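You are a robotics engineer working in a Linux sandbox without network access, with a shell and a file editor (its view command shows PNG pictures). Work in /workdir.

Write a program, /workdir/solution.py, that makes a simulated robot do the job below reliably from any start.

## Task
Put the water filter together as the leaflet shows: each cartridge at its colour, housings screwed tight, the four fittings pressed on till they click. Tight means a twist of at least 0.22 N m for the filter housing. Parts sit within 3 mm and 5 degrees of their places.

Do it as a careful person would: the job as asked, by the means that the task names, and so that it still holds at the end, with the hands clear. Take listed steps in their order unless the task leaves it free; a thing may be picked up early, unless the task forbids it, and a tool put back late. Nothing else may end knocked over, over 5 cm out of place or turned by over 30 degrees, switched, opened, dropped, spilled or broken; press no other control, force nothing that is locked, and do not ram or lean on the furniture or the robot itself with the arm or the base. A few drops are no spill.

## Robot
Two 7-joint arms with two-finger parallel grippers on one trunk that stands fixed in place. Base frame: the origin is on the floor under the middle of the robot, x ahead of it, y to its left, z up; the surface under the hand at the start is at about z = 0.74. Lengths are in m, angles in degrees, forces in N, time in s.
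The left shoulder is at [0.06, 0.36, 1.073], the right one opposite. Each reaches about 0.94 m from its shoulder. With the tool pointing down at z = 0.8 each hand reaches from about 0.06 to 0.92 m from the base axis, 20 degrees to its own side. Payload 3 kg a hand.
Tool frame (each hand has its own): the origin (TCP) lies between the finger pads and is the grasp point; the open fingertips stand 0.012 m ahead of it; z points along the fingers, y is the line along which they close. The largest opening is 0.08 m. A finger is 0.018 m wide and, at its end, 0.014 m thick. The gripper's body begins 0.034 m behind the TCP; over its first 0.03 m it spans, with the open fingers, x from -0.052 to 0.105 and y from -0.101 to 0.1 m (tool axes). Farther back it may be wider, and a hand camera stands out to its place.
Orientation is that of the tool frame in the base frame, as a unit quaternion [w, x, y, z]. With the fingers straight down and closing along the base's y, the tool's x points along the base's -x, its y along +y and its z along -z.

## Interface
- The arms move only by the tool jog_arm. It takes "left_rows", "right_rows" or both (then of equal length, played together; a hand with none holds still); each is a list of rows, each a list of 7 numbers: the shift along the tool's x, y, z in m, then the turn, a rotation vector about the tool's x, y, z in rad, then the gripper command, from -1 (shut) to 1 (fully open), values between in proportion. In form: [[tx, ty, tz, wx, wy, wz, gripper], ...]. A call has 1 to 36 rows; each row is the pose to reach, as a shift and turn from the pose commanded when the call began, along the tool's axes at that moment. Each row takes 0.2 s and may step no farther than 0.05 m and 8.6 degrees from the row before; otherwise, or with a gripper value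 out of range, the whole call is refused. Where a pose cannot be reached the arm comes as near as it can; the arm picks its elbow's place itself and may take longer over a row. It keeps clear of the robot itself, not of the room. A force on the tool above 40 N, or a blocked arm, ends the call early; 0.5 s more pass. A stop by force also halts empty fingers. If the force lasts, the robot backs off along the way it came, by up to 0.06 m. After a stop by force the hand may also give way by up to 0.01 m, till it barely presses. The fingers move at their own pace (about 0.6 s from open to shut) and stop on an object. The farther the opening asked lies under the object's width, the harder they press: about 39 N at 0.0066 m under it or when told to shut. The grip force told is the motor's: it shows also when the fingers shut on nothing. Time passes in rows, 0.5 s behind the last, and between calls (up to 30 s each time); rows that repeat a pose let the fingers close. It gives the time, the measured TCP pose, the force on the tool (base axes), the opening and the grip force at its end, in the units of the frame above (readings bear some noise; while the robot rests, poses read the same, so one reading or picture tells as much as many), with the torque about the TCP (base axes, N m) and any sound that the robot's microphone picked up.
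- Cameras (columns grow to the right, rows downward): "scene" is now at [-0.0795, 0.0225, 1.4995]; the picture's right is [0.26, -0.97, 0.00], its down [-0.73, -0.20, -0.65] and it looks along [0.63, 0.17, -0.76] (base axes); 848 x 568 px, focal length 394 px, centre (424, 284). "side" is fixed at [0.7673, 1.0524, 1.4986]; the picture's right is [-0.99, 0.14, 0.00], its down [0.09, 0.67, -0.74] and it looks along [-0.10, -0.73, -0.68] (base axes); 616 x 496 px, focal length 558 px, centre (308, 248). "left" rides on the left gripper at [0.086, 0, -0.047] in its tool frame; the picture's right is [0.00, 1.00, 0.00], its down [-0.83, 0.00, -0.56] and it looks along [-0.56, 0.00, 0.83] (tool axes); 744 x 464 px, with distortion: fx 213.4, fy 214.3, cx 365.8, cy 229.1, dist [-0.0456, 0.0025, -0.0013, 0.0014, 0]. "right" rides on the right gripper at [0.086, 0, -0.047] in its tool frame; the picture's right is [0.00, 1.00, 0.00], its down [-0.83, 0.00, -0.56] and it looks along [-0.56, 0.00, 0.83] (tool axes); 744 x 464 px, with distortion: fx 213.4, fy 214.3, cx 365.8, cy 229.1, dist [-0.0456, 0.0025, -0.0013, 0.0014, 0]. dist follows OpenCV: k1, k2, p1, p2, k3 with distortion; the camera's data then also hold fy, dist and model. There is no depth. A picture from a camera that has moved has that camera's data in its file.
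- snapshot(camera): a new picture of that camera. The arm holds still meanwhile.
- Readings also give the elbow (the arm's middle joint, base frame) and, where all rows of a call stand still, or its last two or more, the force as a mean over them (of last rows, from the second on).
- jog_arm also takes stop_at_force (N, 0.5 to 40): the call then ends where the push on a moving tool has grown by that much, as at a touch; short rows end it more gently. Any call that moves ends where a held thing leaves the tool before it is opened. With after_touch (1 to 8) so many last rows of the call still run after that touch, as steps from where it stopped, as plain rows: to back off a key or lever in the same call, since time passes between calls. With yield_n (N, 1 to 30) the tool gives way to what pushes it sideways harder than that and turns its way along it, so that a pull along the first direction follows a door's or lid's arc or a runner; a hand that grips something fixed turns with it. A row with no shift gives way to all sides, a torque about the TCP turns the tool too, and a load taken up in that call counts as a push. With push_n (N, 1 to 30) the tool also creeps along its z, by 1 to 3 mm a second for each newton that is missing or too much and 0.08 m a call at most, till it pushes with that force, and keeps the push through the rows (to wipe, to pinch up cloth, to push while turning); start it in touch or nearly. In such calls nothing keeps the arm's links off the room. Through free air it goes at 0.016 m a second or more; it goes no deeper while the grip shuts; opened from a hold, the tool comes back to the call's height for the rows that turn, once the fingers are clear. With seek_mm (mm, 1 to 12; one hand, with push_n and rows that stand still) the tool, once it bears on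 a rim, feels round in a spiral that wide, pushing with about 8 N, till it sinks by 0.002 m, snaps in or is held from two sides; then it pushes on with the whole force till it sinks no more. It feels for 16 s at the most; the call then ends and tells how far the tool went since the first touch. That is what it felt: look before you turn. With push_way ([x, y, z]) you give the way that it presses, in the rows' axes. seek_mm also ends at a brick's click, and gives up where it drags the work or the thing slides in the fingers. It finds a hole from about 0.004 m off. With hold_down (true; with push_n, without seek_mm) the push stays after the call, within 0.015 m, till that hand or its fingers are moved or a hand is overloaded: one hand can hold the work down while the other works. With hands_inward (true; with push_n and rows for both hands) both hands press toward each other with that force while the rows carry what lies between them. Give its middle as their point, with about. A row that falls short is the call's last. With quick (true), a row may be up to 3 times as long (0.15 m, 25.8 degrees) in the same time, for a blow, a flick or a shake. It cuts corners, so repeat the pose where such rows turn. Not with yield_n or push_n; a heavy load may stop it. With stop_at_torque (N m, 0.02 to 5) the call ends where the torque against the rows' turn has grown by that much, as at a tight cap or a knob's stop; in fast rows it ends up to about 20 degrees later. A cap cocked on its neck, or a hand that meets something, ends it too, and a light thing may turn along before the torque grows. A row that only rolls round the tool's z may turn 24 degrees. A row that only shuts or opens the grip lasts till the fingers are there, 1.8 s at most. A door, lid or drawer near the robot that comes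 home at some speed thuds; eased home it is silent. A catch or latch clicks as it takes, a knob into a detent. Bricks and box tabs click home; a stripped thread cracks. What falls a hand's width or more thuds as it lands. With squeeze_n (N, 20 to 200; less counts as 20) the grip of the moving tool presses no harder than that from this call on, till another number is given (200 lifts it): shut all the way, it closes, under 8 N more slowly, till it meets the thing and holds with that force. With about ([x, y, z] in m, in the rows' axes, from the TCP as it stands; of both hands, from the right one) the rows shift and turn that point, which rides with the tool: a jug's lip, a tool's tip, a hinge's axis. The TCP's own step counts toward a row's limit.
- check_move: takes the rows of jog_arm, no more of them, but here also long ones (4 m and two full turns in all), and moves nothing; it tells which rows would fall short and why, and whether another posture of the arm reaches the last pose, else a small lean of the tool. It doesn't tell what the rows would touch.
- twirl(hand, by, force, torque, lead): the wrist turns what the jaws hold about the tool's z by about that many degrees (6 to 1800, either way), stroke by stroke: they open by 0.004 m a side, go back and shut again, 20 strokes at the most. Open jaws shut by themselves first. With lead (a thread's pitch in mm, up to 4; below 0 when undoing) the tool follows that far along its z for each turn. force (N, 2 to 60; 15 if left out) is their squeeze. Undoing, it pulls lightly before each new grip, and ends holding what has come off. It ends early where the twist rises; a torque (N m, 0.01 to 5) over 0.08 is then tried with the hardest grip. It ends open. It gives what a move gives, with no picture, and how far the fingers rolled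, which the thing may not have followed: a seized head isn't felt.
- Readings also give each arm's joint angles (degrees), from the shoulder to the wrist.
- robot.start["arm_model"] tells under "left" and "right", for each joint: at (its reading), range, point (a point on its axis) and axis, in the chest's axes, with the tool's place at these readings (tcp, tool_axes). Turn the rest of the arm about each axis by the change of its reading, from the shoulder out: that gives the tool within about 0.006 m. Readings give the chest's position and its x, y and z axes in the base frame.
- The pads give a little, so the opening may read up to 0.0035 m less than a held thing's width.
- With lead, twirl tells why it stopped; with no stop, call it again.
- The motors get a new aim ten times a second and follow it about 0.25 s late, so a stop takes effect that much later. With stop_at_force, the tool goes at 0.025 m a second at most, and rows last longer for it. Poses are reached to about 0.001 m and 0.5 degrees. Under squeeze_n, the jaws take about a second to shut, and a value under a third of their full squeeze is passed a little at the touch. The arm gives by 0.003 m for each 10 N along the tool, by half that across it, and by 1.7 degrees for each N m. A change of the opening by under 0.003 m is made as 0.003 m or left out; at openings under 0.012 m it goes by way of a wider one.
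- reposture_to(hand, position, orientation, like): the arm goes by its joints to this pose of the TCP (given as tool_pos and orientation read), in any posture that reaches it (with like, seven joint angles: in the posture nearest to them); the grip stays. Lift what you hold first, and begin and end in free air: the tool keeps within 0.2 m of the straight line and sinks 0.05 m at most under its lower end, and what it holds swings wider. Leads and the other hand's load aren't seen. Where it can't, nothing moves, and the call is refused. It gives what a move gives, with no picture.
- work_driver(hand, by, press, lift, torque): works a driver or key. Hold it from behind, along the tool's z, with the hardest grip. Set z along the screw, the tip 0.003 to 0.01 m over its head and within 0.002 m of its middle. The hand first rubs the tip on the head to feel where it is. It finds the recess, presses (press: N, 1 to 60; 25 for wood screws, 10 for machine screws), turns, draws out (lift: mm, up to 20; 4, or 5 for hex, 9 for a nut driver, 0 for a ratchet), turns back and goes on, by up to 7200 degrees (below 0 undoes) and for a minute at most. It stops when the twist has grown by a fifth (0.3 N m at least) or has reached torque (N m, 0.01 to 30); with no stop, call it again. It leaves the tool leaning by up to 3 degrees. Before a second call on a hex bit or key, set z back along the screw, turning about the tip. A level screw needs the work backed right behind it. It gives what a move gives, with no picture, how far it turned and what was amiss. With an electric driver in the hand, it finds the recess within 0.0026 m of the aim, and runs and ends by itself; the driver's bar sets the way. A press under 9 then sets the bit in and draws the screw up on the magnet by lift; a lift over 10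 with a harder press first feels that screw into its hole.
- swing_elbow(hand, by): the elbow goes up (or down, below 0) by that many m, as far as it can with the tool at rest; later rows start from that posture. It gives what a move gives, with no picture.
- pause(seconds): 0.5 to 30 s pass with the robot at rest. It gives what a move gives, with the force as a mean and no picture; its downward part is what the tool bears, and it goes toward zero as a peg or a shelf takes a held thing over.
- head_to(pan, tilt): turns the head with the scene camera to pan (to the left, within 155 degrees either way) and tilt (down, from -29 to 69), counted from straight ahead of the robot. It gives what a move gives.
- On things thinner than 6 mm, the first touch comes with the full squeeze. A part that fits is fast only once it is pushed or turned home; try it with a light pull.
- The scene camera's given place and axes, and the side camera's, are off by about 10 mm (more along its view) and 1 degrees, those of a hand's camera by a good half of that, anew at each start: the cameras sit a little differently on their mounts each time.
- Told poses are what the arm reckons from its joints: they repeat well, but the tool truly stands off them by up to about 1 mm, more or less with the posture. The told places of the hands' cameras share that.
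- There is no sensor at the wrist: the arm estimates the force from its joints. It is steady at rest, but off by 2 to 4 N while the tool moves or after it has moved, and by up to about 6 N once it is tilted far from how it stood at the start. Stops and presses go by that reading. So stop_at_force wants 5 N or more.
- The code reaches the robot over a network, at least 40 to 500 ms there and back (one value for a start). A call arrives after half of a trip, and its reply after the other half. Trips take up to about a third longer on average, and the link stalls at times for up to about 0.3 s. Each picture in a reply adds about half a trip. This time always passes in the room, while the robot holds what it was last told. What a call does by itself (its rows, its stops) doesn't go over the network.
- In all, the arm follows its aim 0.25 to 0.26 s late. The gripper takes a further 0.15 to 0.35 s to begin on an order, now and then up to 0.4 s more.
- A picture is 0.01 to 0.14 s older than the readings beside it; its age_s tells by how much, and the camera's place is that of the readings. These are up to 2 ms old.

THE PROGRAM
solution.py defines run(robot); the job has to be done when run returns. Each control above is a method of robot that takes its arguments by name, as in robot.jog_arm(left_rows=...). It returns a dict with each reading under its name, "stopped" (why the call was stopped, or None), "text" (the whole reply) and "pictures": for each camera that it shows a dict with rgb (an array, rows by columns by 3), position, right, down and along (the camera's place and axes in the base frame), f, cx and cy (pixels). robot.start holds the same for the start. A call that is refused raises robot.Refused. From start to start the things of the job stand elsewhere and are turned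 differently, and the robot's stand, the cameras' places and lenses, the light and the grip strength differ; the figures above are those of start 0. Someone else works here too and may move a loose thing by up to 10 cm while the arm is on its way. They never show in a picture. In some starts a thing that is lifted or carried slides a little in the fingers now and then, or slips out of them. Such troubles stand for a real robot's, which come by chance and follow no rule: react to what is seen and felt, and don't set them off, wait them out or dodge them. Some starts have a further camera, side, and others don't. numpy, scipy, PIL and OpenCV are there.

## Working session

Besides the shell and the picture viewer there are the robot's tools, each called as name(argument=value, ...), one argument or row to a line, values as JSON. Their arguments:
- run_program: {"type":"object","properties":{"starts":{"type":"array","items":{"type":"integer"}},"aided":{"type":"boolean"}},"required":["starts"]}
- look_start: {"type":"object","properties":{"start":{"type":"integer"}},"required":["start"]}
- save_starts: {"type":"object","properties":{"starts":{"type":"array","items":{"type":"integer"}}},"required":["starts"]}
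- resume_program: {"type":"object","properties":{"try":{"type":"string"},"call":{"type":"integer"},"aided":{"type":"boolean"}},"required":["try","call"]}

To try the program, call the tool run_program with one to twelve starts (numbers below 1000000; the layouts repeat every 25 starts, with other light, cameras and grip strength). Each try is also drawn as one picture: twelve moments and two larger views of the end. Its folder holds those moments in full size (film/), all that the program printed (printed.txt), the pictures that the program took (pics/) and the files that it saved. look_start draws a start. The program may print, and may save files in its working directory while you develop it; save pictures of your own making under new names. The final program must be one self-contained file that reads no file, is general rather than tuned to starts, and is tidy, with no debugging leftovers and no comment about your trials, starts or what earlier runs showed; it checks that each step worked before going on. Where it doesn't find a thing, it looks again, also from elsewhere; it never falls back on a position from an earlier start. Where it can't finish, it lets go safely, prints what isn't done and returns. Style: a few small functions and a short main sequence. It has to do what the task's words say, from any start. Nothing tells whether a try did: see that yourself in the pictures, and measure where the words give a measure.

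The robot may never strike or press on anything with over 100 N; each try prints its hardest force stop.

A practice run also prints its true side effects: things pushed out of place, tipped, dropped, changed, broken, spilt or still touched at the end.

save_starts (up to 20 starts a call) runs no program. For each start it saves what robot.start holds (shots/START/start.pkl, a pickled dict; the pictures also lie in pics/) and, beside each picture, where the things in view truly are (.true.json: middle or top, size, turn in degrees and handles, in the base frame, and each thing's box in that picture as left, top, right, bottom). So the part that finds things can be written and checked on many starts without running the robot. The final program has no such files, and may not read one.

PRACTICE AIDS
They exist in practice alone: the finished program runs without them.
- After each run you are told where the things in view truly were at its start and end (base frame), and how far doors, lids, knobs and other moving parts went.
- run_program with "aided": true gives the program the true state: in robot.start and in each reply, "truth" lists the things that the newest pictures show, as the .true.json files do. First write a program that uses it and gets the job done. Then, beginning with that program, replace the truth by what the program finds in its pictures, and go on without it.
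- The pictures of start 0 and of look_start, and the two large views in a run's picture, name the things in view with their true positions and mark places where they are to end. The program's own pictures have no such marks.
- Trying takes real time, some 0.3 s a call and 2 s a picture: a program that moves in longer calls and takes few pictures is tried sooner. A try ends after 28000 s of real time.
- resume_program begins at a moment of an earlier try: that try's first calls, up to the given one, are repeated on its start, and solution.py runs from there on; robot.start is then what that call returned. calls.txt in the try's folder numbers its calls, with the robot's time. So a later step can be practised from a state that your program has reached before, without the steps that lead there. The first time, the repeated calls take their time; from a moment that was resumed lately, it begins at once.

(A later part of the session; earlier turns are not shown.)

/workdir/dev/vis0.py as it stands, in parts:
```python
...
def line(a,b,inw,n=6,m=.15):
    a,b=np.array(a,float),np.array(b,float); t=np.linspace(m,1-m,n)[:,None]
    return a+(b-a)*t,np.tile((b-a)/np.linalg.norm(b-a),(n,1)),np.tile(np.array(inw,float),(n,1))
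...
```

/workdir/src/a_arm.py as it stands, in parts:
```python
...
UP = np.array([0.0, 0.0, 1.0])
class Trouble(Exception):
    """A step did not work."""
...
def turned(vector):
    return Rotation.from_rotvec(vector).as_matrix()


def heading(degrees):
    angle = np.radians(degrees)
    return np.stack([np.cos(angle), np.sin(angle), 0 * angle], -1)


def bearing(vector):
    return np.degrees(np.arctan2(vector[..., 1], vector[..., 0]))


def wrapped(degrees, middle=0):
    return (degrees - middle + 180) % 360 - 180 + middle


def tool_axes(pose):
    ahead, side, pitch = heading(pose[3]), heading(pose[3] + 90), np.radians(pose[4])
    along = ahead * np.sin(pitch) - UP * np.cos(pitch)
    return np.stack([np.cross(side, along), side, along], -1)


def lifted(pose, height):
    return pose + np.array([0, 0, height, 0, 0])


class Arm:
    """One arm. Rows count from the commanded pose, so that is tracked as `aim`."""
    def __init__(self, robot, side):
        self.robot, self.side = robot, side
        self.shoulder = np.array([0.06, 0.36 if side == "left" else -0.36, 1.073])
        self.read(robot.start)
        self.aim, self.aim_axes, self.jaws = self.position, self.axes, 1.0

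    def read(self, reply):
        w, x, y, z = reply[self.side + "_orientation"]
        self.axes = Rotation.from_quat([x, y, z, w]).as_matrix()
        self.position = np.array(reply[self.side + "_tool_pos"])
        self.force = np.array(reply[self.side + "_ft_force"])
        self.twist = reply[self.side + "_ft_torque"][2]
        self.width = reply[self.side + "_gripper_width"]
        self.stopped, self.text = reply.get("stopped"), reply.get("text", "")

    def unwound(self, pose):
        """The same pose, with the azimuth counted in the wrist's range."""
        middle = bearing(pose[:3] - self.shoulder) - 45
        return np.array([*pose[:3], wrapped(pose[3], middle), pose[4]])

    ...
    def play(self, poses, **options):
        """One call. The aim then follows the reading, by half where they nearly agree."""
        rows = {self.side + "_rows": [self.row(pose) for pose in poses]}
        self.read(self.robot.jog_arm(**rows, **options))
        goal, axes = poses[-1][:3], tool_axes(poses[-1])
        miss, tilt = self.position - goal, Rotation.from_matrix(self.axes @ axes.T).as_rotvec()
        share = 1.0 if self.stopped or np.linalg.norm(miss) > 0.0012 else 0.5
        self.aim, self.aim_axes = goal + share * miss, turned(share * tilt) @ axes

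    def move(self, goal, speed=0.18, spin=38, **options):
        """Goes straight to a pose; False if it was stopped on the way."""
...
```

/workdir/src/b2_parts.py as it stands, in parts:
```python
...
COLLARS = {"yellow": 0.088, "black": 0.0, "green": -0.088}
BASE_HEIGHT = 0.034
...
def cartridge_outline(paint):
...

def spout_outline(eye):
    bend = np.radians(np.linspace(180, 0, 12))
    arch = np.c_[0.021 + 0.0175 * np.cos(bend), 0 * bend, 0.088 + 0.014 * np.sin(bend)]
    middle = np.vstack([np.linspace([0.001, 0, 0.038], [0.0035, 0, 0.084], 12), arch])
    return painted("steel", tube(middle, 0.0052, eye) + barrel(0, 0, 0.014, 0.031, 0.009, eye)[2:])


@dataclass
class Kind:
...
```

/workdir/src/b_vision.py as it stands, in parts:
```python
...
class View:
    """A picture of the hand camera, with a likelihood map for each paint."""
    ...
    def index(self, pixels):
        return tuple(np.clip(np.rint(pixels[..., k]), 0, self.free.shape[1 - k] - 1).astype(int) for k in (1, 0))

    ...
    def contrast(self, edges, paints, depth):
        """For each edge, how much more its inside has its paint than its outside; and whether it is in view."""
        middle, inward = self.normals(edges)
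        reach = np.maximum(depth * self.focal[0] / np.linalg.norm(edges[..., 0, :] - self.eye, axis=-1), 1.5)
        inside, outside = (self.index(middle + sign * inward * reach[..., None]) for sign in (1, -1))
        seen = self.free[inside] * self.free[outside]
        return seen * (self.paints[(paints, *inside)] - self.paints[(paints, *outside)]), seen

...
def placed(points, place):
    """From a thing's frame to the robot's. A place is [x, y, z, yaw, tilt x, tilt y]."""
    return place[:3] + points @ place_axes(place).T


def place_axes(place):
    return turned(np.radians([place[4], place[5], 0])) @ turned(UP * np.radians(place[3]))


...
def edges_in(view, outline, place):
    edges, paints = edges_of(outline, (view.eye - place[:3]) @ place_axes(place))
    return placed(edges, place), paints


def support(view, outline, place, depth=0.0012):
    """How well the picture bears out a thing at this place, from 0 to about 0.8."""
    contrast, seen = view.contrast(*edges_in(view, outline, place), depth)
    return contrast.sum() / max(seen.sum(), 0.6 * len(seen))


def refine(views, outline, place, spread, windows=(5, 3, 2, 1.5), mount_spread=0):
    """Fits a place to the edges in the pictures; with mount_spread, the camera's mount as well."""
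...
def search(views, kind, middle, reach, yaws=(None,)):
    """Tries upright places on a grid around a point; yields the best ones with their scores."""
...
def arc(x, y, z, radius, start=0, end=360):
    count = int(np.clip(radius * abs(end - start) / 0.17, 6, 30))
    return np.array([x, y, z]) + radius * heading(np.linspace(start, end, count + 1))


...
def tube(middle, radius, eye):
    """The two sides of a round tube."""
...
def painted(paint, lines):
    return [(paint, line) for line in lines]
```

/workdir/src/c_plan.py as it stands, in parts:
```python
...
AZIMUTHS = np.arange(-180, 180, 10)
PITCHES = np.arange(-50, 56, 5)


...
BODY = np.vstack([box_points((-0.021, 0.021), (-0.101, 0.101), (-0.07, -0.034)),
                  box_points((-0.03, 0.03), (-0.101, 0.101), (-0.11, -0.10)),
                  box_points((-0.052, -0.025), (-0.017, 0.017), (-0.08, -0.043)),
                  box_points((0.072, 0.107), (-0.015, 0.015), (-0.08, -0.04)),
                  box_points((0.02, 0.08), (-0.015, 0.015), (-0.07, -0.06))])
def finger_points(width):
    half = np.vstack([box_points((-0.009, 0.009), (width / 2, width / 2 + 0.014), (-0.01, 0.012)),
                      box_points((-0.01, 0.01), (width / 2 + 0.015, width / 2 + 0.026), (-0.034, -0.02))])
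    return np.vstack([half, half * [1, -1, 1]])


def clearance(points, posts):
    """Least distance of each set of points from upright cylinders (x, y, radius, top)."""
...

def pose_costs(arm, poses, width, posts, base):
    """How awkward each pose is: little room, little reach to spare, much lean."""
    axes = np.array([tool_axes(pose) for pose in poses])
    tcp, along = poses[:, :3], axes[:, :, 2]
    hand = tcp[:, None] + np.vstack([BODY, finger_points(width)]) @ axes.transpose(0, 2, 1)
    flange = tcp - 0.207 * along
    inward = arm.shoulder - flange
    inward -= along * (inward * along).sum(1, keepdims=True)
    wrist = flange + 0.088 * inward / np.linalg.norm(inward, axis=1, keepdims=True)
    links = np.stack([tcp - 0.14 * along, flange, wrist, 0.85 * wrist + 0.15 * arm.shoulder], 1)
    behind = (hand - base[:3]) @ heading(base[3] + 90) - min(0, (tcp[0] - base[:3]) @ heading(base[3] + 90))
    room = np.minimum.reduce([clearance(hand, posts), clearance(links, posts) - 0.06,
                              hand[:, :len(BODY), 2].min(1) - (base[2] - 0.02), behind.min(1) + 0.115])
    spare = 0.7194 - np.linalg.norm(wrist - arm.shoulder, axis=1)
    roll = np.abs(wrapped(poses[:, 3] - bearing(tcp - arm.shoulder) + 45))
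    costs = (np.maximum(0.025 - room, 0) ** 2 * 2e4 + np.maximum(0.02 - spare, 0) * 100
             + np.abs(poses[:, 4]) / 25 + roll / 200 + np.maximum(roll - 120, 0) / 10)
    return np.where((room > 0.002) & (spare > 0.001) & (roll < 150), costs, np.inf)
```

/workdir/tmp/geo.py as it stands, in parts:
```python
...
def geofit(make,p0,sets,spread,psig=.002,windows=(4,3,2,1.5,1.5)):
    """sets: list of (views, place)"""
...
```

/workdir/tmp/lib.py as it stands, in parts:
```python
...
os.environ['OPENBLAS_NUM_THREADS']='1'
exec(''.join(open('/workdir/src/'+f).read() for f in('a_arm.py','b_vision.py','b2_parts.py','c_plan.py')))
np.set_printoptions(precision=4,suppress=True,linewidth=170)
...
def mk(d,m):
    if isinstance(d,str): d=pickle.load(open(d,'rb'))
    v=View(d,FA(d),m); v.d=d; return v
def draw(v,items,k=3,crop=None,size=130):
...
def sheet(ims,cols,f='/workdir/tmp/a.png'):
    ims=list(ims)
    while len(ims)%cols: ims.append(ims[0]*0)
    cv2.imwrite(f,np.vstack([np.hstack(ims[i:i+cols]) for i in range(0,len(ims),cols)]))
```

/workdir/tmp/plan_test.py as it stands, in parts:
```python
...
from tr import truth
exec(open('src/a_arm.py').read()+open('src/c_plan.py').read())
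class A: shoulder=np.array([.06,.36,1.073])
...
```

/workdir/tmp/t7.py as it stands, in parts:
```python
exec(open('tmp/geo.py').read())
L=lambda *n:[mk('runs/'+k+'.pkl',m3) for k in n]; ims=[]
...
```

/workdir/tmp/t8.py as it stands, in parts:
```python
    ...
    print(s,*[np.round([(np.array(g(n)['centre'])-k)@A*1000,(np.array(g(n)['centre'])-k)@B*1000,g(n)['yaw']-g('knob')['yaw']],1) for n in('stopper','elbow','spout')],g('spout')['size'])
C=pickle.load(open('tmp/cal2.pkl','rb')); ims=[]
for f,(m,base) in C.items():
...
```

```bash
cd /workdir; df -h . | tail -1; python - <<'E'
s=open('src/b2_parts.py').read()
b=s.index('@dataclass')
new='''def grips(pitches, *holds):
    """Ways to take a part: the azimuth from its x axis, the pitch, and the TCP in its frame."""
    return np.array([(turn, pitch, *point) for turn, point in holds for pitch in pitches], float)


@dataclass(eq=False)
class Kind:
    name: str
    outline: callable
    marks: list  # (paint, point) that a search starts from
    least: float  # support that counts as seen
    rest: float  # height of its frame over the table as it is laid out
    posts: list = ()  # (x, radius, top) of upright cylinders that cover it
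    grips: np.ndarray = None
    widths: tuple = ()  # the least and the most that the jaws read on it, and their opening to take it
    entry: float = 0.014  # how far above its seat it begins to engage
    keyed: bool = False  # whether its yaw matters
    grain: float = 0.002


LEANS = range(-50, 56, 5)
BASE = Kind("base", base_outline, [(paint, [x, 0.0378, 0]) for paint, x in COLLARS.items()], 0.17, BASE_HEIGHT,
            [(x, 0.05, 0.016) for x in np.linspace(-0.16, 0.16, 7)], keyed=True, grain=0.003)
SEAL = Kind("seal", seal_outline, [("rubber", [0.0261, 0, 0]), ("rubber", [-0.013, 0.0226, 0])], 0.3, 0.0183,
            [(0, 0.0284, 0.0025)], grips([0], (0, (0, 0.0261, 0.0095))), (0.0025, 0.007, 0.013))
CARTRIDGES = {paint: Kind(paint + " cartridge", cartridge_outline(paint),
                          [("black", [0, 0, 0.09]), ("white", [0.012, 0, 0.09]), ("white", [-0.012, 0, 0.09]),
                           (paint, [0, 0, 0.025])], 0.22, 0, [(0, 0.019, 0.09)],
                          np.vstack([grips(LEANS, (0, (0, 0, 0.08))), grips([50], (0, (-0.005, 0, 0.083)))]),
                          (0.034, 0.04, 0.06), 0.016) for paint in COLLARS}
HOUSING = Kind("housing", housing_outline, [("blue", [x, y, 0.108]) for x in (-0.01, 0.01) for y in (-0.01, 0.01)],
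               0.13, 0, [(0, 0.0285, 0.096), (0, 0.018, 0.108)], grips([0], (0, (0, 0, 0.088))), (0.05, 0.059, 0.076),
               0.087, grain=0.0025)
STOPPER = Kind("stopper", stopper_outline, [("red", [0, 0, 0.02])], 0.3, 0.008, [(0, 0.009, 0.027)],
               grips(LEANS, (0, (0, 0, 0.027))), (0.014, 0.019, 0.032))
ELBOW = Kind("elbow", elbow_outline, [("blue", [0, 0, 0.026]), ("blue", [0.015, 0, 0.026])], 0.22, 0.008,
             [(0, 0.009, 0.036), (0.013, 0.007, 0.033)],
             grips(LEANS, (90, (0.0055, 0, 0.031)), (-90, (0.0055, 0, 0.031)), (0, (0.003, 0, 0.031)), (180, (0.003, 0, 0.031))),
             (0.015, 0.031, 0.042), keyed=True)
KNOB = Kind("knob", knob_outline, [("orange", [0, 0, 0.012])], 0.3, 0.008, [(0, 0.0125, 0.019)],
            grips(range(-30, 31, 5), (0, (0, 0, 0.018))), (0.021, 0.027, 0.038))
SPOUT = Kind("spout", spout_outline, [("steel", [0.021, 0, 0.102])], 0.08, 0.008,
             [(x, 0.007, 0.108) for x in (0, 0.013, 0.026, 0.039)],
             grips(range(-30, 41, 5), (0, (0.011, 0, 0.099)), (180, (0.011, 0, 0.099))), (0.007, 0.013, 0.03), keyed=True)

# The leaflet's steps: each part with its seat [x, y, z, yaw] in the base's frame.
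LEAFLET = [[(SEAL, [x, 0, 0.002, 0]) for x in COLLARS.values()],
           [(CARTRIDGES[paint], [x, 0, 0, 0]) for paint, x in COLLARS.items()],
           [(HOUSING, [x, 0, 0.004, 0]) for x in COLLARS.values()],
           [(STOPPER, [0.158, 0.0237, 0, 0])], [(ELBOW, [0.158, -0.0223, 0, 90])],
           [(KNOB, [-0.162, 0.0238, 0, 0])], [(SPOUT, [-0.162, -0.022, 0, 90])]]
'''
open('src/b2_parts.py','w').write(s[:b]+new)
E
cat > tmp/t10.py <<'E'
exec(open('tmp/geo.py').read())
C=pickle.load(open('tmp/cal2.pkl','rb')); sets=[]
for f,(m,base) in C.items():
    D={d['tag']:d for d in pickle.load(open(f,'rb'))}; V=[mk(D[k],m) for k in('over','c0','c1','c2','s0')]
    T=[t for d in D.values() for t in d['truth']]; g=lambda n:[t for t in T if n in t['name']][0]
    k=refine(V,knob_outline,np.array([*g('knob')['centre'][:2],.748,0,0,0]),[.003,.003,0,0,0,0]); y=g('knob')['yaw']+180
    e=refine(V,elbow_outline,np.array([*(k[:3]+.105*heading(y)),y+90,0,0]),[.003,.003,0,3,0,0]); y=bearing(e[:3]-k[:3])
    p=np.array([*(k[:3]+.165*heading(y)),y+90,0,0]); V=[v for v in V if v.contrast(*edges_in(v,spout_outline,p),.001)[1].mean()>.8 and np.linalg.norm(v.eye-p[:3])<.36]
    print(f,len(V),np.linalg.norm(e[:2]-k[:2]))
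    if V and len(sets)<8: sets.append((V,p))
def spout(r,w,top,rb,tilt,end,rc,zc,x0):
    def o(eye):
        a=np.radians(np.linspace(180,90,5)); c=np.c_[np.cos(a),0*a,np.sin(a)]*rb
        mid=np.vstack([np.linspace([0,0,.04],[0,0,top-rb-.004],10),[rb,0,top-rb]+c,np.linspace([rb,0,top],[w-rb,0,top],4)[1:-1],([w-rb,0,top-rb]+c*[-1,1,1])[::-1],[[w,0,end]]])
        R=turned([0,tilt*10,0]); aw=bearing(-eye)
        return painted('steel',tube(mid@R.T+[x0,0,0],r,eye)+[arc(0,0,zc,rc,aw-180,aw+180)@R.T+[x0,0,0]])
    return o
o,P=geofit(spout,dict(r=.0052,w=.036,top=.101,rb=.013,tilt=.005,end=.083,rc=.009,zc=.031,x0=0),sets,np.array([.0003,.0003,0,1,0,0]),windows=(4,3,2,2,1.5,1.5))
print(P-np.array([p for _,p in sets]))
sheet([cv2.resize(draw(V[-1],[(o,p)],3,placed(np.array([.018,0,.07]),p),150),(400,400),interpolation=cv2.INTER_AREA) for (V,_),p in zip(sets,P)],4)
E
python tmp/t10.py
```

```text
/dev/vda        252G  2.5G   79G   3% /
runs/019_start25/views.pkl 1 0.10559217780699791
runs/019_start26/views.pkl 1 0.10533199757464638
runs/020_start27/views.pkl 1 0.10509974374731315
runs/020_start29/views.pkl 1 0.1050382660585957
runs/020_start31/views.pkl 1 0.1050836121063845
runs/020_start32/views.pkl 0 0.10478970674602488
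runs/020_start34/views.pkl 1 0.10490678193963857
runs/020_start37/views.pkl 1 0.10521270607374716
runs/020_start38/views.pkl 0 0.10481530272700278
runs/020_start39/views.pkl 1 0.1052660400246379
runs/020_start41/views.pkl 0 0.105235405913825
runs/020_start46/views.pkl 0 0.10502667838023123
{'r': 0.0052, 'w': 0.0368, 'top': 0.0981, 'rb': 0.0134, 'tilt': 0.0048, 'end': 0.082, 'rc': 0.0095, 'zc': 0.0342, 'x0': -0.0006} med 0.17 384 545
[[ 0.0002  0.0003  0.     -2.7673  0.      0.    ]
 [ 0.0003  0.      0.     -3.1966  0.      0.    ]
 [-0.0001  0.0001  0.     -1.1783  0.      0.    ]
 [-0.     -0.0003  0.     -2.7447  0.      0.    ]
 [-0.0002 -0.0001  0.     -1.819   0.      0.    ]
 [-0.0002 -0.0003  0.     -2.6792  0.      0.    ]
 [ 0.0001 -0.0001  0.     -3.1213  0.      0.    ]
 [-0.      0.0001  0.     -1.3054  0.      0.    ]]
```

View /workdir/tmp/a.png

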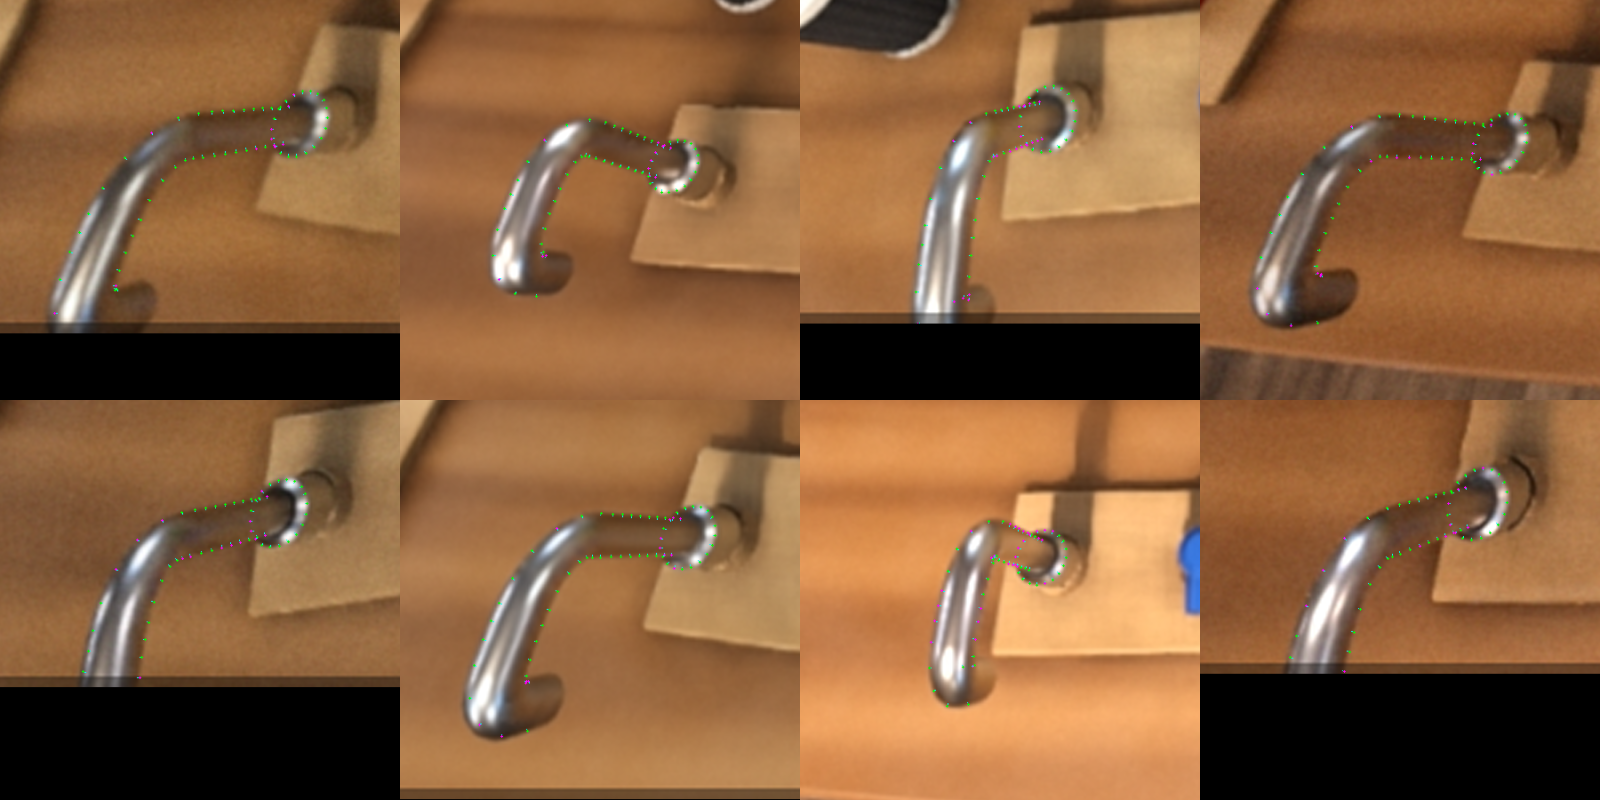

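```bash
cd /workdir; python - <<'E'
s=open('src/b2_parts.py').read()
a=s.index('def spout_outline'); b=s.index('def grips')
new='''def spout_outline(eye):
    bend = 0.0134 * heading(np.linspace(180, 90, 5))[:, [0, 2, 1]]
    middle = np.vstack([np.linspace([0, 0, 0.04], [0, 0, 0.083], 10), [0.0134, 0, 0.0875] + bend,
                        [0.0234, 0, 0.0875] + bend[::-1] * [-1, 1, 1]])
    return painted("steel", tube(middle, 0.0052, eye) + [arc(0, 0, 0.033, 0.0094)])


'''
open('src/b2_parts.py','w').write(s[:a]+new+s[b:])
s=open('src/c_plan.py').read()
s=s.replace('PITCHES = np.arange(-50, 56, 5)\n','')
a=s.index('def pose_costs')
s=s[:a]+'''def posts_of(kind, place):
    return [(*placed(np.array([x, 0, 0]), place)[:2], radius, place[2] + top) for x, radius, top in kind.posts]


def pose_costs(job, poses, part):
    """How awkward each pose is with this part: little room, little reach to spare, much lean."""
    axes, tcp, shoulder = tool_axes(poses), poses[:, :3], job.arm.shoulder
    along = axes[:, :, 2]
    hand = tcp[:, None] + np.vstack([BODY, finger_points(part.kind.widths[2])]) @ axes.transpose(0, 2, 1)
    body, flange = hand[:, :len(BODY)], tcp - 0.207 * along
    inward = shoulder - flange
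    inward -= along * (inward * along).sum(1, keepdims=True)
    wrist = flange + 0.088 * inward / np.linalg.norm(inward, axis=1, keepdims=True)
    links = np.stack([tcp - 0.14 * along, flange, wrist, 0.85 * wrist + 0.15 * shoulder], 1)
    posts = [post for post in job.posts(part) if np.linalg.norm(post[:2] - tcp[0, :2]) < 0.35]
    front = heading(job.base[3] + 90)  # the leaflets stand behind the base
    wall = min(job.base[:3] @ front - 0.115, tcp[0] @ front - 0.08)
    room = np.minimum.reduce([clearance(hand, posts), clearance(links, posts) - 0.06,
                              clearance(body, posts_of(BASE, job.base)), body[..., 2].min(1) - job.table - 0.02,
                              (hand @ front).min(1) - wall])
    spare = 0.7194 - np.linalg.norm(wrist - shoulder, axis=1)
    roll = np.abs(wrapped(poses[:, 3] - bearing(tcp - shoulder) + 45))
    costs = (np.maximum(0.025 - room, 0) ** 2 * 2e4 + np.maximum(0.02 - spare, 0) * 100
             + np.abs(poses[:, 4]) / 25 + roll / 200 + np.maximum(roll - 120, 0) / 10)
    return np.where((room > 0.002) & (spare > 0.001) & (roll < 150), costs, np.inf)


def grasp_pose(place, grip):
    """The pose for a grip on a part that stands at a place."""
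    return np.array([*placed(grip[2:], place), place[3] + grip[0], grip[1]])


def facing(place, yaw):
    return np.array([*place[:3], yaw, *place[4:]])


def grip_costs(job, part, place, keyed):
    """The yaws that the part may have at a place, and the cost of each grip at each of them."""
    yaws = [place[3]] if keyed else AZIMUTHS
    poses = np.array([grasp_pose(facing(place, yaw), grip) for yaw in yaws for grip in part.kind.grips])
    return yaws, pose_costs(job, poses, part).reshape(len(yaws), -1)


def plan(job, part):
    """Chooses the grip, the part's yaw at the pick, and where to set it down with which yaw.

    That is its seat, or else a spot that another part has left, where it can be gripped anew.
    """
    kind, seat = part.kind, job.seat(part)
    pick_yaws, pick = grip_costs(job, part, part.place, kind.keyed)
    seat_yaws, put = grip_costs(job, part, seat, kind.keyed)
    grip = (pick.min(0) + put.min(0)).argmin()
    options = [(pick.min(0)[grip] + put.min(0)[grip], grip, None, seat_yaws[put[:, grip].argmin()])]
    for spot in job.spare_spots(part) if options[0][0] > 14 else []:
        yaws, middle = grip_costs(job, part, spot, False)
        first, second = pick.min(0) + middle, put.min(0) + middle
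        best = (first.min(1) + second.min(1)).argmin()
        options.append((first[best].min() + second[best].min() + 2, first[best].argmin(), spot, yaws[best]))
    cost, grip, spot, yaw = min(options, key=lambda option: option[0])
    if not np.isfinite(cost):
        raise Trouble("the hand finds no room")
    return Plan(kind.grips[grip], pick_yaws[pick[:, grip].argmin()], spot, yaw)


@dataclass
class Plan:
    grip: np.ndarray
    pick_yaw: float
    spot: np.ndarray  # None for the seat
    put_yaw: float
'''
open('src/c_plan.py','w').write(s)
s=open('src/a_arm.py').read()
s=s.replace('''    ahead, side, pitch = heading(pose[3]), heading(pose[3] + 90), np.radians(pose[4])
''','''    ahead, side, pitch = heading(pose[..., 3]), heading(pose[..., 3] + 90), np.radians(pose[..., 4:])
''')
open('src/a_arm.py','w').write(s)
E
cat > src/d_find.py <<'E'

# ---------------------------------------------------------------- finding things

TABLE = 0.74
OVERVIEWS = np.array([[0.58, 0.36, 1.06, 0, 0], [0.5, 0.2, 1.1, -45, 0], [0.6, 0.5, 1.1, -60, 10]])
# Poses in the base's frame.
CALIBRATION = [(-0.05, 0.03, 0.146, 0, -10), (0.05, 0.03, 0.146, -180, -10), (0, -0.02, 0.146, -90, 10)]
LOOKOUTS = [(0, 0.1, 0.2, -90, 0), (-0.28, 0.06, 0.21, -90, 0), (0.26, 0.11, 0.2, -90, -5),
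            (0.26, 0.03, 0.2, -30, 10), (0.2, 0.22, 0.2, -60, -10), (-0.1, 0.2, 0.2, -120, -10), (-0.25, 0.05, 0.24, -160, 0)]


@dataclass(eq=False)
class Part:
    kind: Kind
    seat: list
    place: np.ndarray = None  # where it was last seen
    left: np.ndarray = None  # where it was taken from
    fitted: bool = False


class Job:
    """The arm, its camera, and what is known of the scene."""

    def __init__(self, robot):
        self.robot, self.arm = robot, Arm(robot, "left")
        self.mount, self.base, self.table = np.zeros(6), None, TABLE
        self.steps = [[Part(kind, seat) for kind, seat in step] for step in LEAFLET]
        self.parts = sum(self.steps, [])
        self.load = None  # the part in the hand, its origin and its axes in the tool's frame

    def look(self):
        return View(self.robot.snapshot(camera="left")["pictures"]["left"], self.arm, self.mount)

    def over_base(self, pose):
        return np.array([*placed(np.array(pose[:3]), self.base), self.base[3] + pose[3], pose[4]])

    def seat(self, part):
        return np.array([*self.over_base([*part.seat, 0]), 0])

    def posts(self, but=None):
        """Cylinders round all other parts, and round the seats that are still empty."""
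        posts = []
        for part in self.parts:
            if part is not but and part.fitted:
                posts += posts_of(part.kind, self.seat(part))
            elif part is not but and part.place is not None:
                posts += posts_of(part.kind, part.place)
                posts += [(*self.seat(part)[:2], 0.0105, self.base[2] + 0.013)] * bool(part.seat[1])
        return posts

    def spare_spots(self, part):
        return [other.left for other in self.parts if other.fitted and other.kind.rest == part.kind.rest
                and other.kind is not KNOB]


def travel(job, goal):
    """Goes to a pose over the top of whatever stands on the way."""
    arm, start = job.arm, job.arm.pose
    hand = np.vstack([BODY, finger_points(arm.width), *([job.load[1]] if job.load else [])])
    hang = max(-(hand @ tool_axes(pose)[2]).min() for pose in (start, goal))
    way = np.linspace(start[:2], goal[:2], 12)
    tops = [top for x, y, _, top in job.posts(job.load and job.load[0]) if np.hypot(*(way - [x, y]).T).min() < 0.16]
    known = all(part.place is not None for part in job.parts)
    height = max(tops + [job.table + (0.055 if known else 0.12)]) + hang + 0.02
    if np.abs(arm.unwound(goal) - start)[[0, 1, 3, 4]] @ [1, 1, 0.002, 0.002] > 0.02:
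        for pose in (start, goal):
            if pose[2] < height - 0.002:
                go(arm, lifted(pose, height - pose[2]))
    go(arm, goal)


def go(arm, pose, **options):
    if not arm.move(pose, **options):
        raise Trouble(arm.stopped)


def search_base(job, view, middle, reach):
    for place, score in search([view], BASE, np.array([*middle[:2], job.table + BASE.rest]), reach, np.arange(0, 360, 3)):
        return place if score > BASE.least else None


def find_base(job):
    """Looks for the base from high up."""
    for pose in OVERVIEWS:
        travel(job, pose)
        view = job.look()
        job.base = search_base(job, view, pose, 0.45)
        if job.base is not None:
            return view
    raise Trouble("the base is not in sight")


def calibrate(job):
    """Fits the hand camera's mount and the base's place together, from several sides."""
    for _ in range(3):
        job.mount[:] = 0
        views = [find_base(job)]
        for pose in CALIBRATION:
            travel(job, job.over_base(pose))
            views.append(job.look())
            job.base = refine(views, base_outline, job.base, [0.02, 0.02, 0.002, 3, 0, 0], (14, 10, 6, 3, 2, 1.5), MOUNT_SPREAD)
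        if abs(job.base[2] - BASE.rest - TABLE) < 0.003:
            job.base[2] = TABLE + BASE.rest
        job.base = refine(views, base_outline, job.base, [0.02, 0.02, 0, 3, 0, 0], (2, 1.5, 1.5), MOUNT_SPREAD)
        job.table = job.base[2] - BASE.rest
        if min(support(view, base_outline, job.base) for view in views) > 0.25:
            return views
    raise Trouble("the pictures of the base do not agree")


MOUNT_SPREAD = np.array([0.008] * 3 + [0.012] * 3)


def sight_base(job, view):
    """Follows the base in a new picture; False if it has moved by more than a little."""
    known = job.base
    for attempt in range(2):
        guess = search_base(job, view, known, 0.15) if attempt else known
        if guess is not None:
            place = refine([view], base_outline, guess, [0.01, 0.01, 0, 3, 0, 0], (10, 6, 3, 2, 1.5, 1.5))
            if support(view, base_outline, place) > 0.25:
                job.base = place
                return np.linalg.norm((place - known)[:4] * [1, 1, 1, 0.003]) < 0.008
    view = find_base(job)
    job.base = refine([view], base_outline, job.base, [0.01, 0.01, 0, 3, 0, 0], (6, 3, 2, 1.5))
    return False


def sight(part, views, guess):
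    """Fits a standing part near a guess; True if the pictures bear it out."""
    kind = part.kind
    tilt = 2 if kind is SPOUT else 0
    place = refine(views, kind.outline, guess, [0.004, 0.004, 0, 8 * kind.keyed, tilt, tilt], (6, 4, 2, 1.5, 1.5))
    seen = max(support(view, kind.outline, place) for view in views) > kind.least
    if seen:
        part.place = place
    return seen


def spot(job, part, views, middle, reach):
    """Searches the pictures for a loose part round a point."""
    kind = part.kind
    taken = posts_of(BASE, job.base) + [(*other.place[:2], 0.02, 0) for other in job.parts
                                        if other is not part and other.place is not None and not other.fitted]
    middle = np.array([*middle[:2], job.table + kind.rest])
    for guess, _ in itertools.islice(search(views, kind, middle, reach, range(0, 360, 12) if kind.keyed else (None,)), 8):
        if all(np.hypot(*(guess[:2] - [x, y])) > radius for x, y, radius, _ in taken) and sight(part, views, guess):
            return True
    return False


def survey(job, wanted, views=()):
    """Goes from lookout to lookout till all wanted parts are found."""
    views, wanted = list(views), list(wanted)
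    for part in wanted:
        part.place = None
    for count, pose in enumerate(LOOKOUTS, 1):
        travel(job, job.over_base(pose))
        views = views[-5:] + [job.look()]
        if count >= 3 or len(wanted) == 1:
            wanted = [part for part in wanted if not spot(job, part, views, job.base, 0.55)]
            if not wanted:
                return
    raise Trouble("not in sight: " + ", ".join(part.kind.name for part in wanted))
E
cat > src/e_steps.py <<'E'

# ---------------------------------------------------------------- taking and putting

FEELERS = [np.zeros(3)] + [radius * heading(angle) for radius, first in ((0.0013, 0), (0.0026, 30))
                           for angle in range(first, 360, 60)]


def approach(job, part):
    """Comes down over a part, looking on the way; plans anew if it is not where it was."""
    for _ in range(5):
        way, known = plan(job, part), part.place
        job.arm.jaws = part.kind.widths[2] / 0.04 - 1
        for height in (0.11, 0.045):
            travel(job, lifted(grasp_pose(way.at(part), way.grip), height))
            view = job.look()
            if not (sight(part, [view], part.place) or spot(job, part, [view], known, 0.13)):
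                survey(job, [part])
                break
            if np.linalg.norm((part.place - known)[:3]) > 0.008:
                break
        else:
            return way
    raise Trouble("it does not stay in one place")


def take(job, part):
    """Grips a part and lifts it clear."""
    arm, way = job.arm, approach(job, part)
    place = way.at(part)
    pose = grasp_pose(place, way.grip)
    go(arm, lifted(pose, 0.035))
    if not arm.move(pose, speed=0.025, stop_at_force=8) and arm.position[2] > pose[2] + 0.002:
        raise Trouble("the fingers met something")
    origin = (place[:3] - arm.position) @ arm.axes
    origin[1] = (place[:3] - pose[:3]) @ tool_axes(pose)[:, 1]
    if not part.kind.widths[0] < arm.grip(0, squeeze_n=20 if part.kind is SEAL else 200) < part.kind.widths[1]:
        raise Trouble("the grip missed")
    job.load, part.left = (part, origin, tool_axes(pose).T @ place_axes(place)), place
    go(arm, lifted(pose, 0.02), speed=0.03)
    return way


def load_place(job):
    _, origin, axes = job.load
    axes = job.arm.axes @ axes
    tilt = Rotation.align_vectors([axes[:, 2]], [UP])[0]
    yaw = bearing(tilt.inv().apply(axes[:, 0]))
    return np.array([*(job.arm.position + job.arm.axes @ origin), yaw, *tilt.as_rotvec(degrees=True)[:2]])


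def carry_pose(job, place):
    """The pose that holds the load upright at a place."""
    _, origin, axes = job.load
    pose = np.array([0, 0, 0, 0, np.degrees(np.arctan2(-axes[0, 2], -axes[2, 2]))])
    pose[3] = place[3] - bearing(tool_axes(pose) @ axes[:, 0])
    pose[:3] = place[:3] - tool_axes(pose) @ origin
    return pose


def sight_load(job, view):
    pass


def align(job, part, way):
    """Carries the load to just over where it goes; gives the pose that it has there."""
    def home():
        place = job.seat(part) if way.spot is None else way.spot
        return carry_pose(job, place if part.kind.keyed and way.spot is None else facing(place, way.put_yaw))

    for _ in range(5):
        for height in (0.05, 0.012):
            travel(job, lifted(home(), part.kind.entry + height))
            view = job.look()
            sight_load(job, view)
            if way.spot is None and not sight_base(job, view):
                break
        else:
            return home()
    raise Trouble("the base does not stay in one place")


def press(arm, pose, force, speed=0.008):
    """Pushes down on a pose till the force is there; gives the height that is left over it."""
    arm.move(lifted(pose, -0.004 - force / 1500), speed=speed, stop_at_force=force)
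    if not arm.stopped:
        go(arm, lifted(pose, 0.002))
    elif "force" not in arm.stopped:
        raise Trouble(arm.stopped)
    return arm.position[2] - pose[2]


def feel_in(arm, home, entry, force, slack):
    """Lowers the load till it is within the slack of home, trying round the spot where it meets a rim."""
    for offset in FEELERS:
        pose = home + np.r_[offset, 0, 0]
        go(arm, lifted(pose, entry + 0.004), speed=0.05)
        if press(arm, pose, force, 0.012) < slack:
            return pose
        go(arm, lifted(arm.pose, entry + 0.004 + home[2] - arm.position[2]), speed=0.05)
    raise Trouble("it does not go in")


def let_go(job, width, rise=0.04):
    job.arm.grip(width)
    job.load = None
    go(job.arm, lifted(job.arm.pose, rise), speed=0.08)


def fit_seal(job, part, home):
    """Lays the seal on its collar and strips it down with both fingertips."""
    arm = job.arm
    arm.move(lifted(home, 0.0148), speed=0.02, stop_at_force=8)
    let_go(job, SEAL.widths[2], 0.03)
    arm.jaws = 0.0495 / 0.04 - 1
    pose = np.array([*job.seat(part)[:3] + 0.0143 * UP, job.base[3] - 90, 0])
    travel(job, lifted(pose, 0.03))
    sight_base(job, job.look())
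    pose[:2] = job.seat(part)[:2]
    go(arm, lifted(pose, 0.016))
    if press(arm, pose, 10) > 0.003:
        raise Trouble("it does not go down the collar")
    go(arm, lifted(pose, 0.04))
    job.look()


def fit_cartridge(job, part, home):
    pose = feel_in(job.arm, home, part.kind.entry, 32, 0.008)
    let_go(job, part.kind.widths[2])


def fit_housing(job, part, home):
    """Sets the housing on its collar and screws it down in short strokes."""
    arm = job.arm
    go(arm, lifted(home, HOUSING.entry + 0.004))
    arm.move(lifted(home, 0.02), speed=0.025, stop_at_force=8)
    feel_in(arm, home, 0.014, 8, 0.0135)
    turn = 0
    for _ in range(16):
        start = np.array([*job.seat(part)[:3] + 0.096 * UP, job.base[3] - 40, 0])
        arm.grip(0.068)
        job.load = None
        go(arm, start)
        if not HOUSING.widths[0] < arm.grip(0) < HOUSING.widths[1]:
            raise Trouble("the grip missed")
        arm.move(start - [0, 0, 0, 100, 0], spin=40 if turn < 750 else 20, push_n=10, stop_at_torque=0.5)
        stroke = wrapped(start[3] - arm.pose[3])
        turn += stroke
        if arm.stopped and stroke < 6:
            break
    else:
        raise Trouble("it does not come tight")
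    let_go(job, 0.068)
    job.look()


def fit_fitting(job, part, home):
    arm = job.arm
    pose = feel_in(arm, home, part.kind.entry, 8, 0.006)
    for force in (30, 34, 34):
        press(arm, pose, force)
        if "snap" in arm.heard:
            break
    else:
        raise Trouble("it does not click")
    let_go(job, part.kind.widths[2])


def install(job, part):
    for _ in range(3):
        way = take(job, part)
        home = align(job, part, way)
        job.arm.heard = ""
        if way.spot is None:
            {SEAL: fit_seal, HOUSING: fit_housing, **dict.fromkeys(CARTRIDGES.values(), fit_cartridge)}.get(part.kind, fit_fitting)(job, part, home)
            part.fitted = True
            return
        feel_in(job.arm, home, part.kind.entry, 8, 0.006)
        part.place = facing(way.spot, way.put_yaw)
        let_go(job, part.kind.widths[2])


def run(robot):
    other = Arm(robot, "right")
    other.move(lifted(other.pose, 0.08))
    other.move(np.array([0.35, -0.4, 1.15, 0, 0]))
    job = Job(robot)
    survey(job, job.parts, calibrate(job))
    for step in job.steps:
        for part in sorted(step, key=lambda part: np.linalg.norm(part.place[:3] - job.arm.shoulder)):
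            install(job, part)
    travel(job, OVERVIEWS[0])
E
python - <<'E'
s=open('/workdir/src/c_plan.py').read()
s+='''
    def at(self, part):
        return part.place if part.kind.keyed else facing(part.place, self.pick_yaw)
'''
open('/workdir/src/c_plan.py','w').write(s)
s=open('/workdir/src/a_arm.py').read()
s=s.replace('''        self.robot, self.side = robot, side
''','''        self.robot, self.side, self.heard = robot, side, ""
''').replace('''        self.stopped, self.text = reply.get("stopped"), reply.get("text", "")
''','''        self.stopped = reply.get("stopped")
        self.heard += "".join(line for line in reply.get("text", "").splitlines() if line.startswith("heard"))
''')
open('/workdir/src/a_arm.py','w').write(s)
E
cat > dev/log.py <<'E'

# ================= development logging (not part of the final program)
import pickle, functools, traceback, time
np.set_printoptions(precision=4, suppress=True, linewidth=200)
_L = open('log.txt', 'w'); _S = dict(n=0, snaps=[], truth=None, job=None, clock=0, seen={}, part=None)
def log(*a): print('%4d %5.0f' % (_S['n'], _S['clock']), *a, file=_L, flush=True)
class _R:
    def __init__(s, r): s.r, s.start, s.Refused = r, r.start, r.Refused
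    def __getattr__(s, k):
        def f(**kw):
            o = getattr(s.r, k)(**kw); _S['n'] += 1; _S['clock'] = o.get('clock', _S['clock']); _S['last'] = o
            h = [l for l in o.get('text', '').splitlines() if l.startswith('heard')]
            if o.get('stopped') or h: log('   ', k, {a: b for a, b in kw.items() if 'rows' not in a}, (o.get('stopped') or '')[:150], h, np.array(o.get('left_tool_pos', [])), o.get('left_ft_force'), o.get('left_gripper_width'))
            return o
        return f
NAMES = {'seal': 'housing seal', 'housing': 'filter housing', 'yellow cartridge': 'sediment', 'black cartridge': 'carbon', 'green cartridge': 'mineral', 'base': 'filter base'}
def true_of(kind, p):
    T = [t for t in _S['truth'] or [] if NAMES.get(kind.name, kind.name) in t['name']]
    if not T: return ''
    t = min(T, key=lambda t: np.linalg.norm(np.array(t['centre'][:2]) - p[:2]))
    c = placed(np.array({'elbow': [.0055, 0, .018], 'spout': [.0165, 0, .054], 'base': [-.004, 0, -.009], 'seal': [0, 0, 0], 'housing': [0, 0, .054], 'stopper': [0, 0, .0135], 'knob': [0, 0, .0095]}.get(kind.name, [0, 0, .045])), p)
    return 'err %s yaw %s tilt %s' % (((c - t['centre']) * 1000).round(1), round(wrapped(p[3] - t['yaw'] - (180 if kind is BASE else 270)), 1) if kind.keyed else '-', t['tilt'])
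_look = Job.look
def _look2(job):
    v = _look(job); o = _S['last']; _S['job'] = job; _S['truth'] = o.get('truth'); v.n = _S['n']
    d = {k: x for k, x in o['pictures']['left'].items()}
    _S['snaps'].append(dict(d, n=_S['n'], tool=(job.arm.position, job.arm.axes), w=job.arm.width, truth=o.get('truth'), mount=job.mount.copy(), base=job.base, part=_S['part'] and _S['part'].kind.name,
                            place=_S['part'] and _S['part'].place, load=job.load and load_place(job)))
    for t in o.get('truth') or []:
        old = _S['seen'].setdefault(t['name'], [])
        if not any(np.linalg.norm(np.array(t['centre']) - c) < .004 for c in old):
            if len(old) >= (3 if 'housing' in t['name'] else 1) and not (_S['part'] and NAMES.get(_S['part'].kind.name, _S['part'].kind.name) in t['name'] and (job.load or _S.get('put'))):
                log('MOVED', t['name'], t['centre'], t['yaw'], t['tilt'], 'from', min(old, key=lambda c: np.linalg.norm(np.array(t['centre']) - c)))
            old.append(t['centre'])
    return v
Job.look = _look2
def wrap(name, after=None, before=None):
    f = globals()[name]
    @functools.wraps(f)
    def g(*a, **k):
        if before: before(*a, **k)
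        r = f(*a, **k)
        if after: after(r, *a, **k)
        return r
    globals()[name] = g
wrap('calibrate', lambda r, job: log('calibrated', job.mount, job.base, true_of(BASE, job.base), [round(support(v, base_outline, job.base), 2) for v in r]))
wrap('sight', lambda r, part, views, guess: log('  sight', part.kind.name, r, part.place if r else guess, 'sup %.2f' % max(support(v, part.kind.outline, part.place if r else guess) for v in views), true_of(part.kind, part.place if r else guess)))
wrap('sight_base', lambda r, job, v: log('  base', r, job.base[:4], 'sup %.2f' % support(v, base_outline, job.base), true_of(BASE, job.base)))
wrap('plan', lambda r, job, part: log('  plan', r))
wrap('press', lambda r, arm, pose, force, *a: log('  press', force, 'left %.1f' % (r * 1000), arm.force))
wrap('take', lambda r, job, part: log('  taken', job.arm.width, job.load[1]), lambda job, part: _S.update(put=False))
wrap('align', lambda *a: _S.update(put=True))
wrap('sight_load', lambda r, job, v: log('  load', r, 'w', job.arm.width, job.load[1], 'sup %.2f' % support(v, job.load[0].kind.outline, load_place(job)), true_of(job.load[0].kind, load_place(job))))
wrap('install', None, lambda job, part: (_S.update(part=part), log('=====', part.kind.name, part.seat)))
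_run = run
def run(robot):
    try: _run(_R(robot))
    except Exception: log(traceback.format_exc()); print(traceback.format_exc()[-400:])
    if _S['job']: print('fitted', sum(p.fitted for p in _S['job'].parts))
    pickle.dump(_S['snaps'], open('views.pkl', 'wb'))
E
cat > mk.sh <<'E'
#!/bin/bash
cd /workdir; cat src/a_arm.py src/b_vision.py src/b2_parts.py src/c_plan.py src/d_find.py src/e_steps.py "$@" > solution.py; python -c "import ast;ast.parse(open('solution.py').read())"; wc -l solution.py
E
chmod +x mk.sh; ./mk.sh dev/log.py; sed -i "s/'c_plan.py')/'c_plan.py','d_find.py','e_steps.py')/" tmp/lib.py; grep -h "stopped" runs/01[3-7]*/printed.txt | head -3 | cut -c1-300; grep -rhoE "stopped in row[^']*" runs/*/printed.txt | cut -c1-200| sed 's/[0-9]//g' | sort | uniq -c
```

```text
962 solution.py
      2 stopped in row  (left hand):  []
     10 stopped in row  (left hand): the force on the tool changed by as much as was asked; the commanded pose now lies on the row
      2 stopped in row  (left hand): the force on the tool passed its limit at  N (the readings are from after the stop); the commanded pose is now the measured one
      2 stopped in row  (left hand): the force on the tool passed its limit at  N (the readings are from after the stop); the commanded pose is now the measured one [
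```

```bash
cd /workdir; grep -rh -B1 -A1 "changed by as much" runs/*/printed.txt | cut -c1-420 | head -40; wc -l src/*
```

```text
   TRUTH sediment cartridge [0.722, 0.356, 0.84] [0.038, 0.038, 0.09] 173.0 0 [0.795, 0.885]
go err 0.0162 0.30 t 67.5 [0.7232 0.3543 0.8662] F [3.0, 0.9, 1.4] T [-0.16, 0.15, -0.18] w 0.0376 19.7 q [ -2  33   3 104   4  39 -48] stopped in row 5 (left hand): the force on the tool changed by as much as was asked; the commanded pose now lies on the row's line, as far along as the tool got ["stopped in row 5 (left hand): the force on the tool changed by as much as was asked; the commanded pose now lies on the r
   TRUTH sediment cartridge [0.723, 0.356, 0.831] [0.038, 0.038, 0.09] 173.0 0 [0.786, 0.876]
--
go err 0.0006 0.24 t 13.3 [0.7222 0.3543 0.8021] F [2.1, 1.5, 1.2] T [-0.15, 0.14, -0.13] w 0.054 0.3 q [  0  41   0 100   0  39 -44] None []
go err 0.0066 0.24 t 14.9 [0.7222 0.3551 0.7936] F [1.4, 0.1, 1.6] T [0.02, -0.02, -0.13] w 0.0541 0.4 q [  0  42   0 100   0  38 -44] stopped in row 4 (left hand): the force on the tool changed by as much as was asked; the commanded pose now lies on the row's line, as far along as the tool got ["stopped in row 4 (left hand): the force on the tool changed by as much as was asked; the commanded pose now lies on the ro
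open err 0.0005 0.33 t 16.5 [0.7226 0.3548 0.7937] F [0.7, 1.6, 2.5] T [-0.1, -0.02, 0.01] w 0.0661 0.1 q [  0  42   0 100   0  38 -44] None []
--
[([0.722, 0.355, 0.785], 20, [0.77, 0.801]), ([0.591, 0.402, 0.758], 0, [0.756, 0.761]), ([0.542, 0.34, 0.758], 0, [0.756, 0.761])]
press err 0.0153 0.25 t 20.7 [0.7237 0.3552 0.8043] F [2.1, 1.3, 2.1] T [0.01, -0.02, -0.06] w 0.0492 0.8 q [  0  41   0 100   0  39 -44] stopped in row 4 (left hand): the force on the tool changed by as much as was asked; the commanded pose now lies on the row's line, as far along as the tool got ["stopped in row 4 (left hand): the force on the tool changed by as much as was asked; the commanded pose now lies on the
go err 0.0019 0.28 t 21.9 [0.7213 0.3536 0.8193] F [1.3, 2.0, 0.2] T [-0.18, -0.03, 0.04] w 0.049 0.1 q [  0  39   0 101   0  40 -44] None []
--
  >> 0 d [  0.8 -26.1   0.6] 0 [0.723, 0.355, 0.806]
go err 0.0022 0.47 t 28.9 [0.7017 0.3761 0.7988] F [0.7, -0.6, 1.6] T [0.18, -0.04, -0.2] w 0.0047 20.9 q [ -3  37   2 112  52  21  -4] stopped in row 7 (left hand): the force on the tool changed by as much as was asked; the commanded pose now lies on the row's line, as far along as the tool got ["stopped in row 7 (left hand): the force on the tool changed by as much as was asked; the commanded pose now lies on the r
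  >> 0 e [  1.6 -26.   -0.2] 0 [0.724, 0.356, 0.79]
--
  >> 1 d [  0.1 -26.1  -0.1] 1 [0.659, 0.295, 0.806]
go err 0.0030 0.35 t 54.8 [0.6383 0.3145 0.8002] F [0.9, 0.6, 1.0] T [-0.03, 0.07, -0.19] w 0.0047 20.7 q [ 10  30  -4 125  39  18  15] stopped in row 8 (left hand): the force on the tool changed by as much as was asked; the commanded pose now lies on the row's line, as far along as the tool got ["stopped in row 8 (left hand): the force on the tool changed by as much as was asked; the commanded pose now lies on the r
  >> 1 e [  0.8 -26.   -0. ] 1 [0.659, 0.295, 0.791]
--
  >> c20 0 [0.72, 0.357, 0.838] [0.793, 0.883] 172.0 [0.656, 0.292, 0.765]
go err 0.0087 0.46 t 139.5 [0.7213 0.3564 0.8707] F [1.7, -0.1, 0.9] T [-0.02, 0.19, -0.1] w 0.0376 39.6 q [ -1  32   1 104   4  40 -48] 8 (left hand): the force on the tool changed by as much as was asked; the c []
  >> c30 1 [0.721, 0.358, 0.835] [0.79, 0.88] 172.0 [0.656, 0.292, 0.765]
--
  >> h3 0 [0.723, 0.355, 0.849] [0.795, 0.904] -162.0 [0.656, 0.292, 0.765]
go err 0.0132 0.18 t 178.2 [0.7229 0.3548 0.8882] F [1.3, 2.2, 1.8] T [-0.24, 0.06, 0.01] w 0.0536 40.1 q [  0  32   1 101  -1  47 -44] 8 (left hand): the force on the tool changed by as much as was asked; the c []
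  >> h4 0 [0.723, 0.355, 0.843] [0.789, 0.897] -162.0 [0.656, 0.292, 0.765]
  116 src/a_arm.py
  110 src/b2_parts.py
  213 src/b_vision.py
  108 src/c_plan.py
  164 src/d_find.py
  191 src/e_steps.py
  902 total
```

```bash
cd /workdir; python - <<'E'
s=open('/workdir/src/a_arm.py').read()
s=s.replace('''        share = 1.0 if self.stopped or np.linalg.norm(miss) > 0.0012 else 0.5
''','''        share = 1.0 if self.stopped or np.linalg.norm(miss) > 0.0012 else 0.5
        if self.stopped and "stop_at_force" in options and np.linalg.norm(miss[:2]) < 0.004:
            miss, tilt = miss * UP, 0 * tilt  # a descent that ends at a touch stays aimed along its line
''')
open('/workdir/src/a_arm.py','w').write(s)
E
./mk.sh dev/log.py
```

```text
964 solution.py
```

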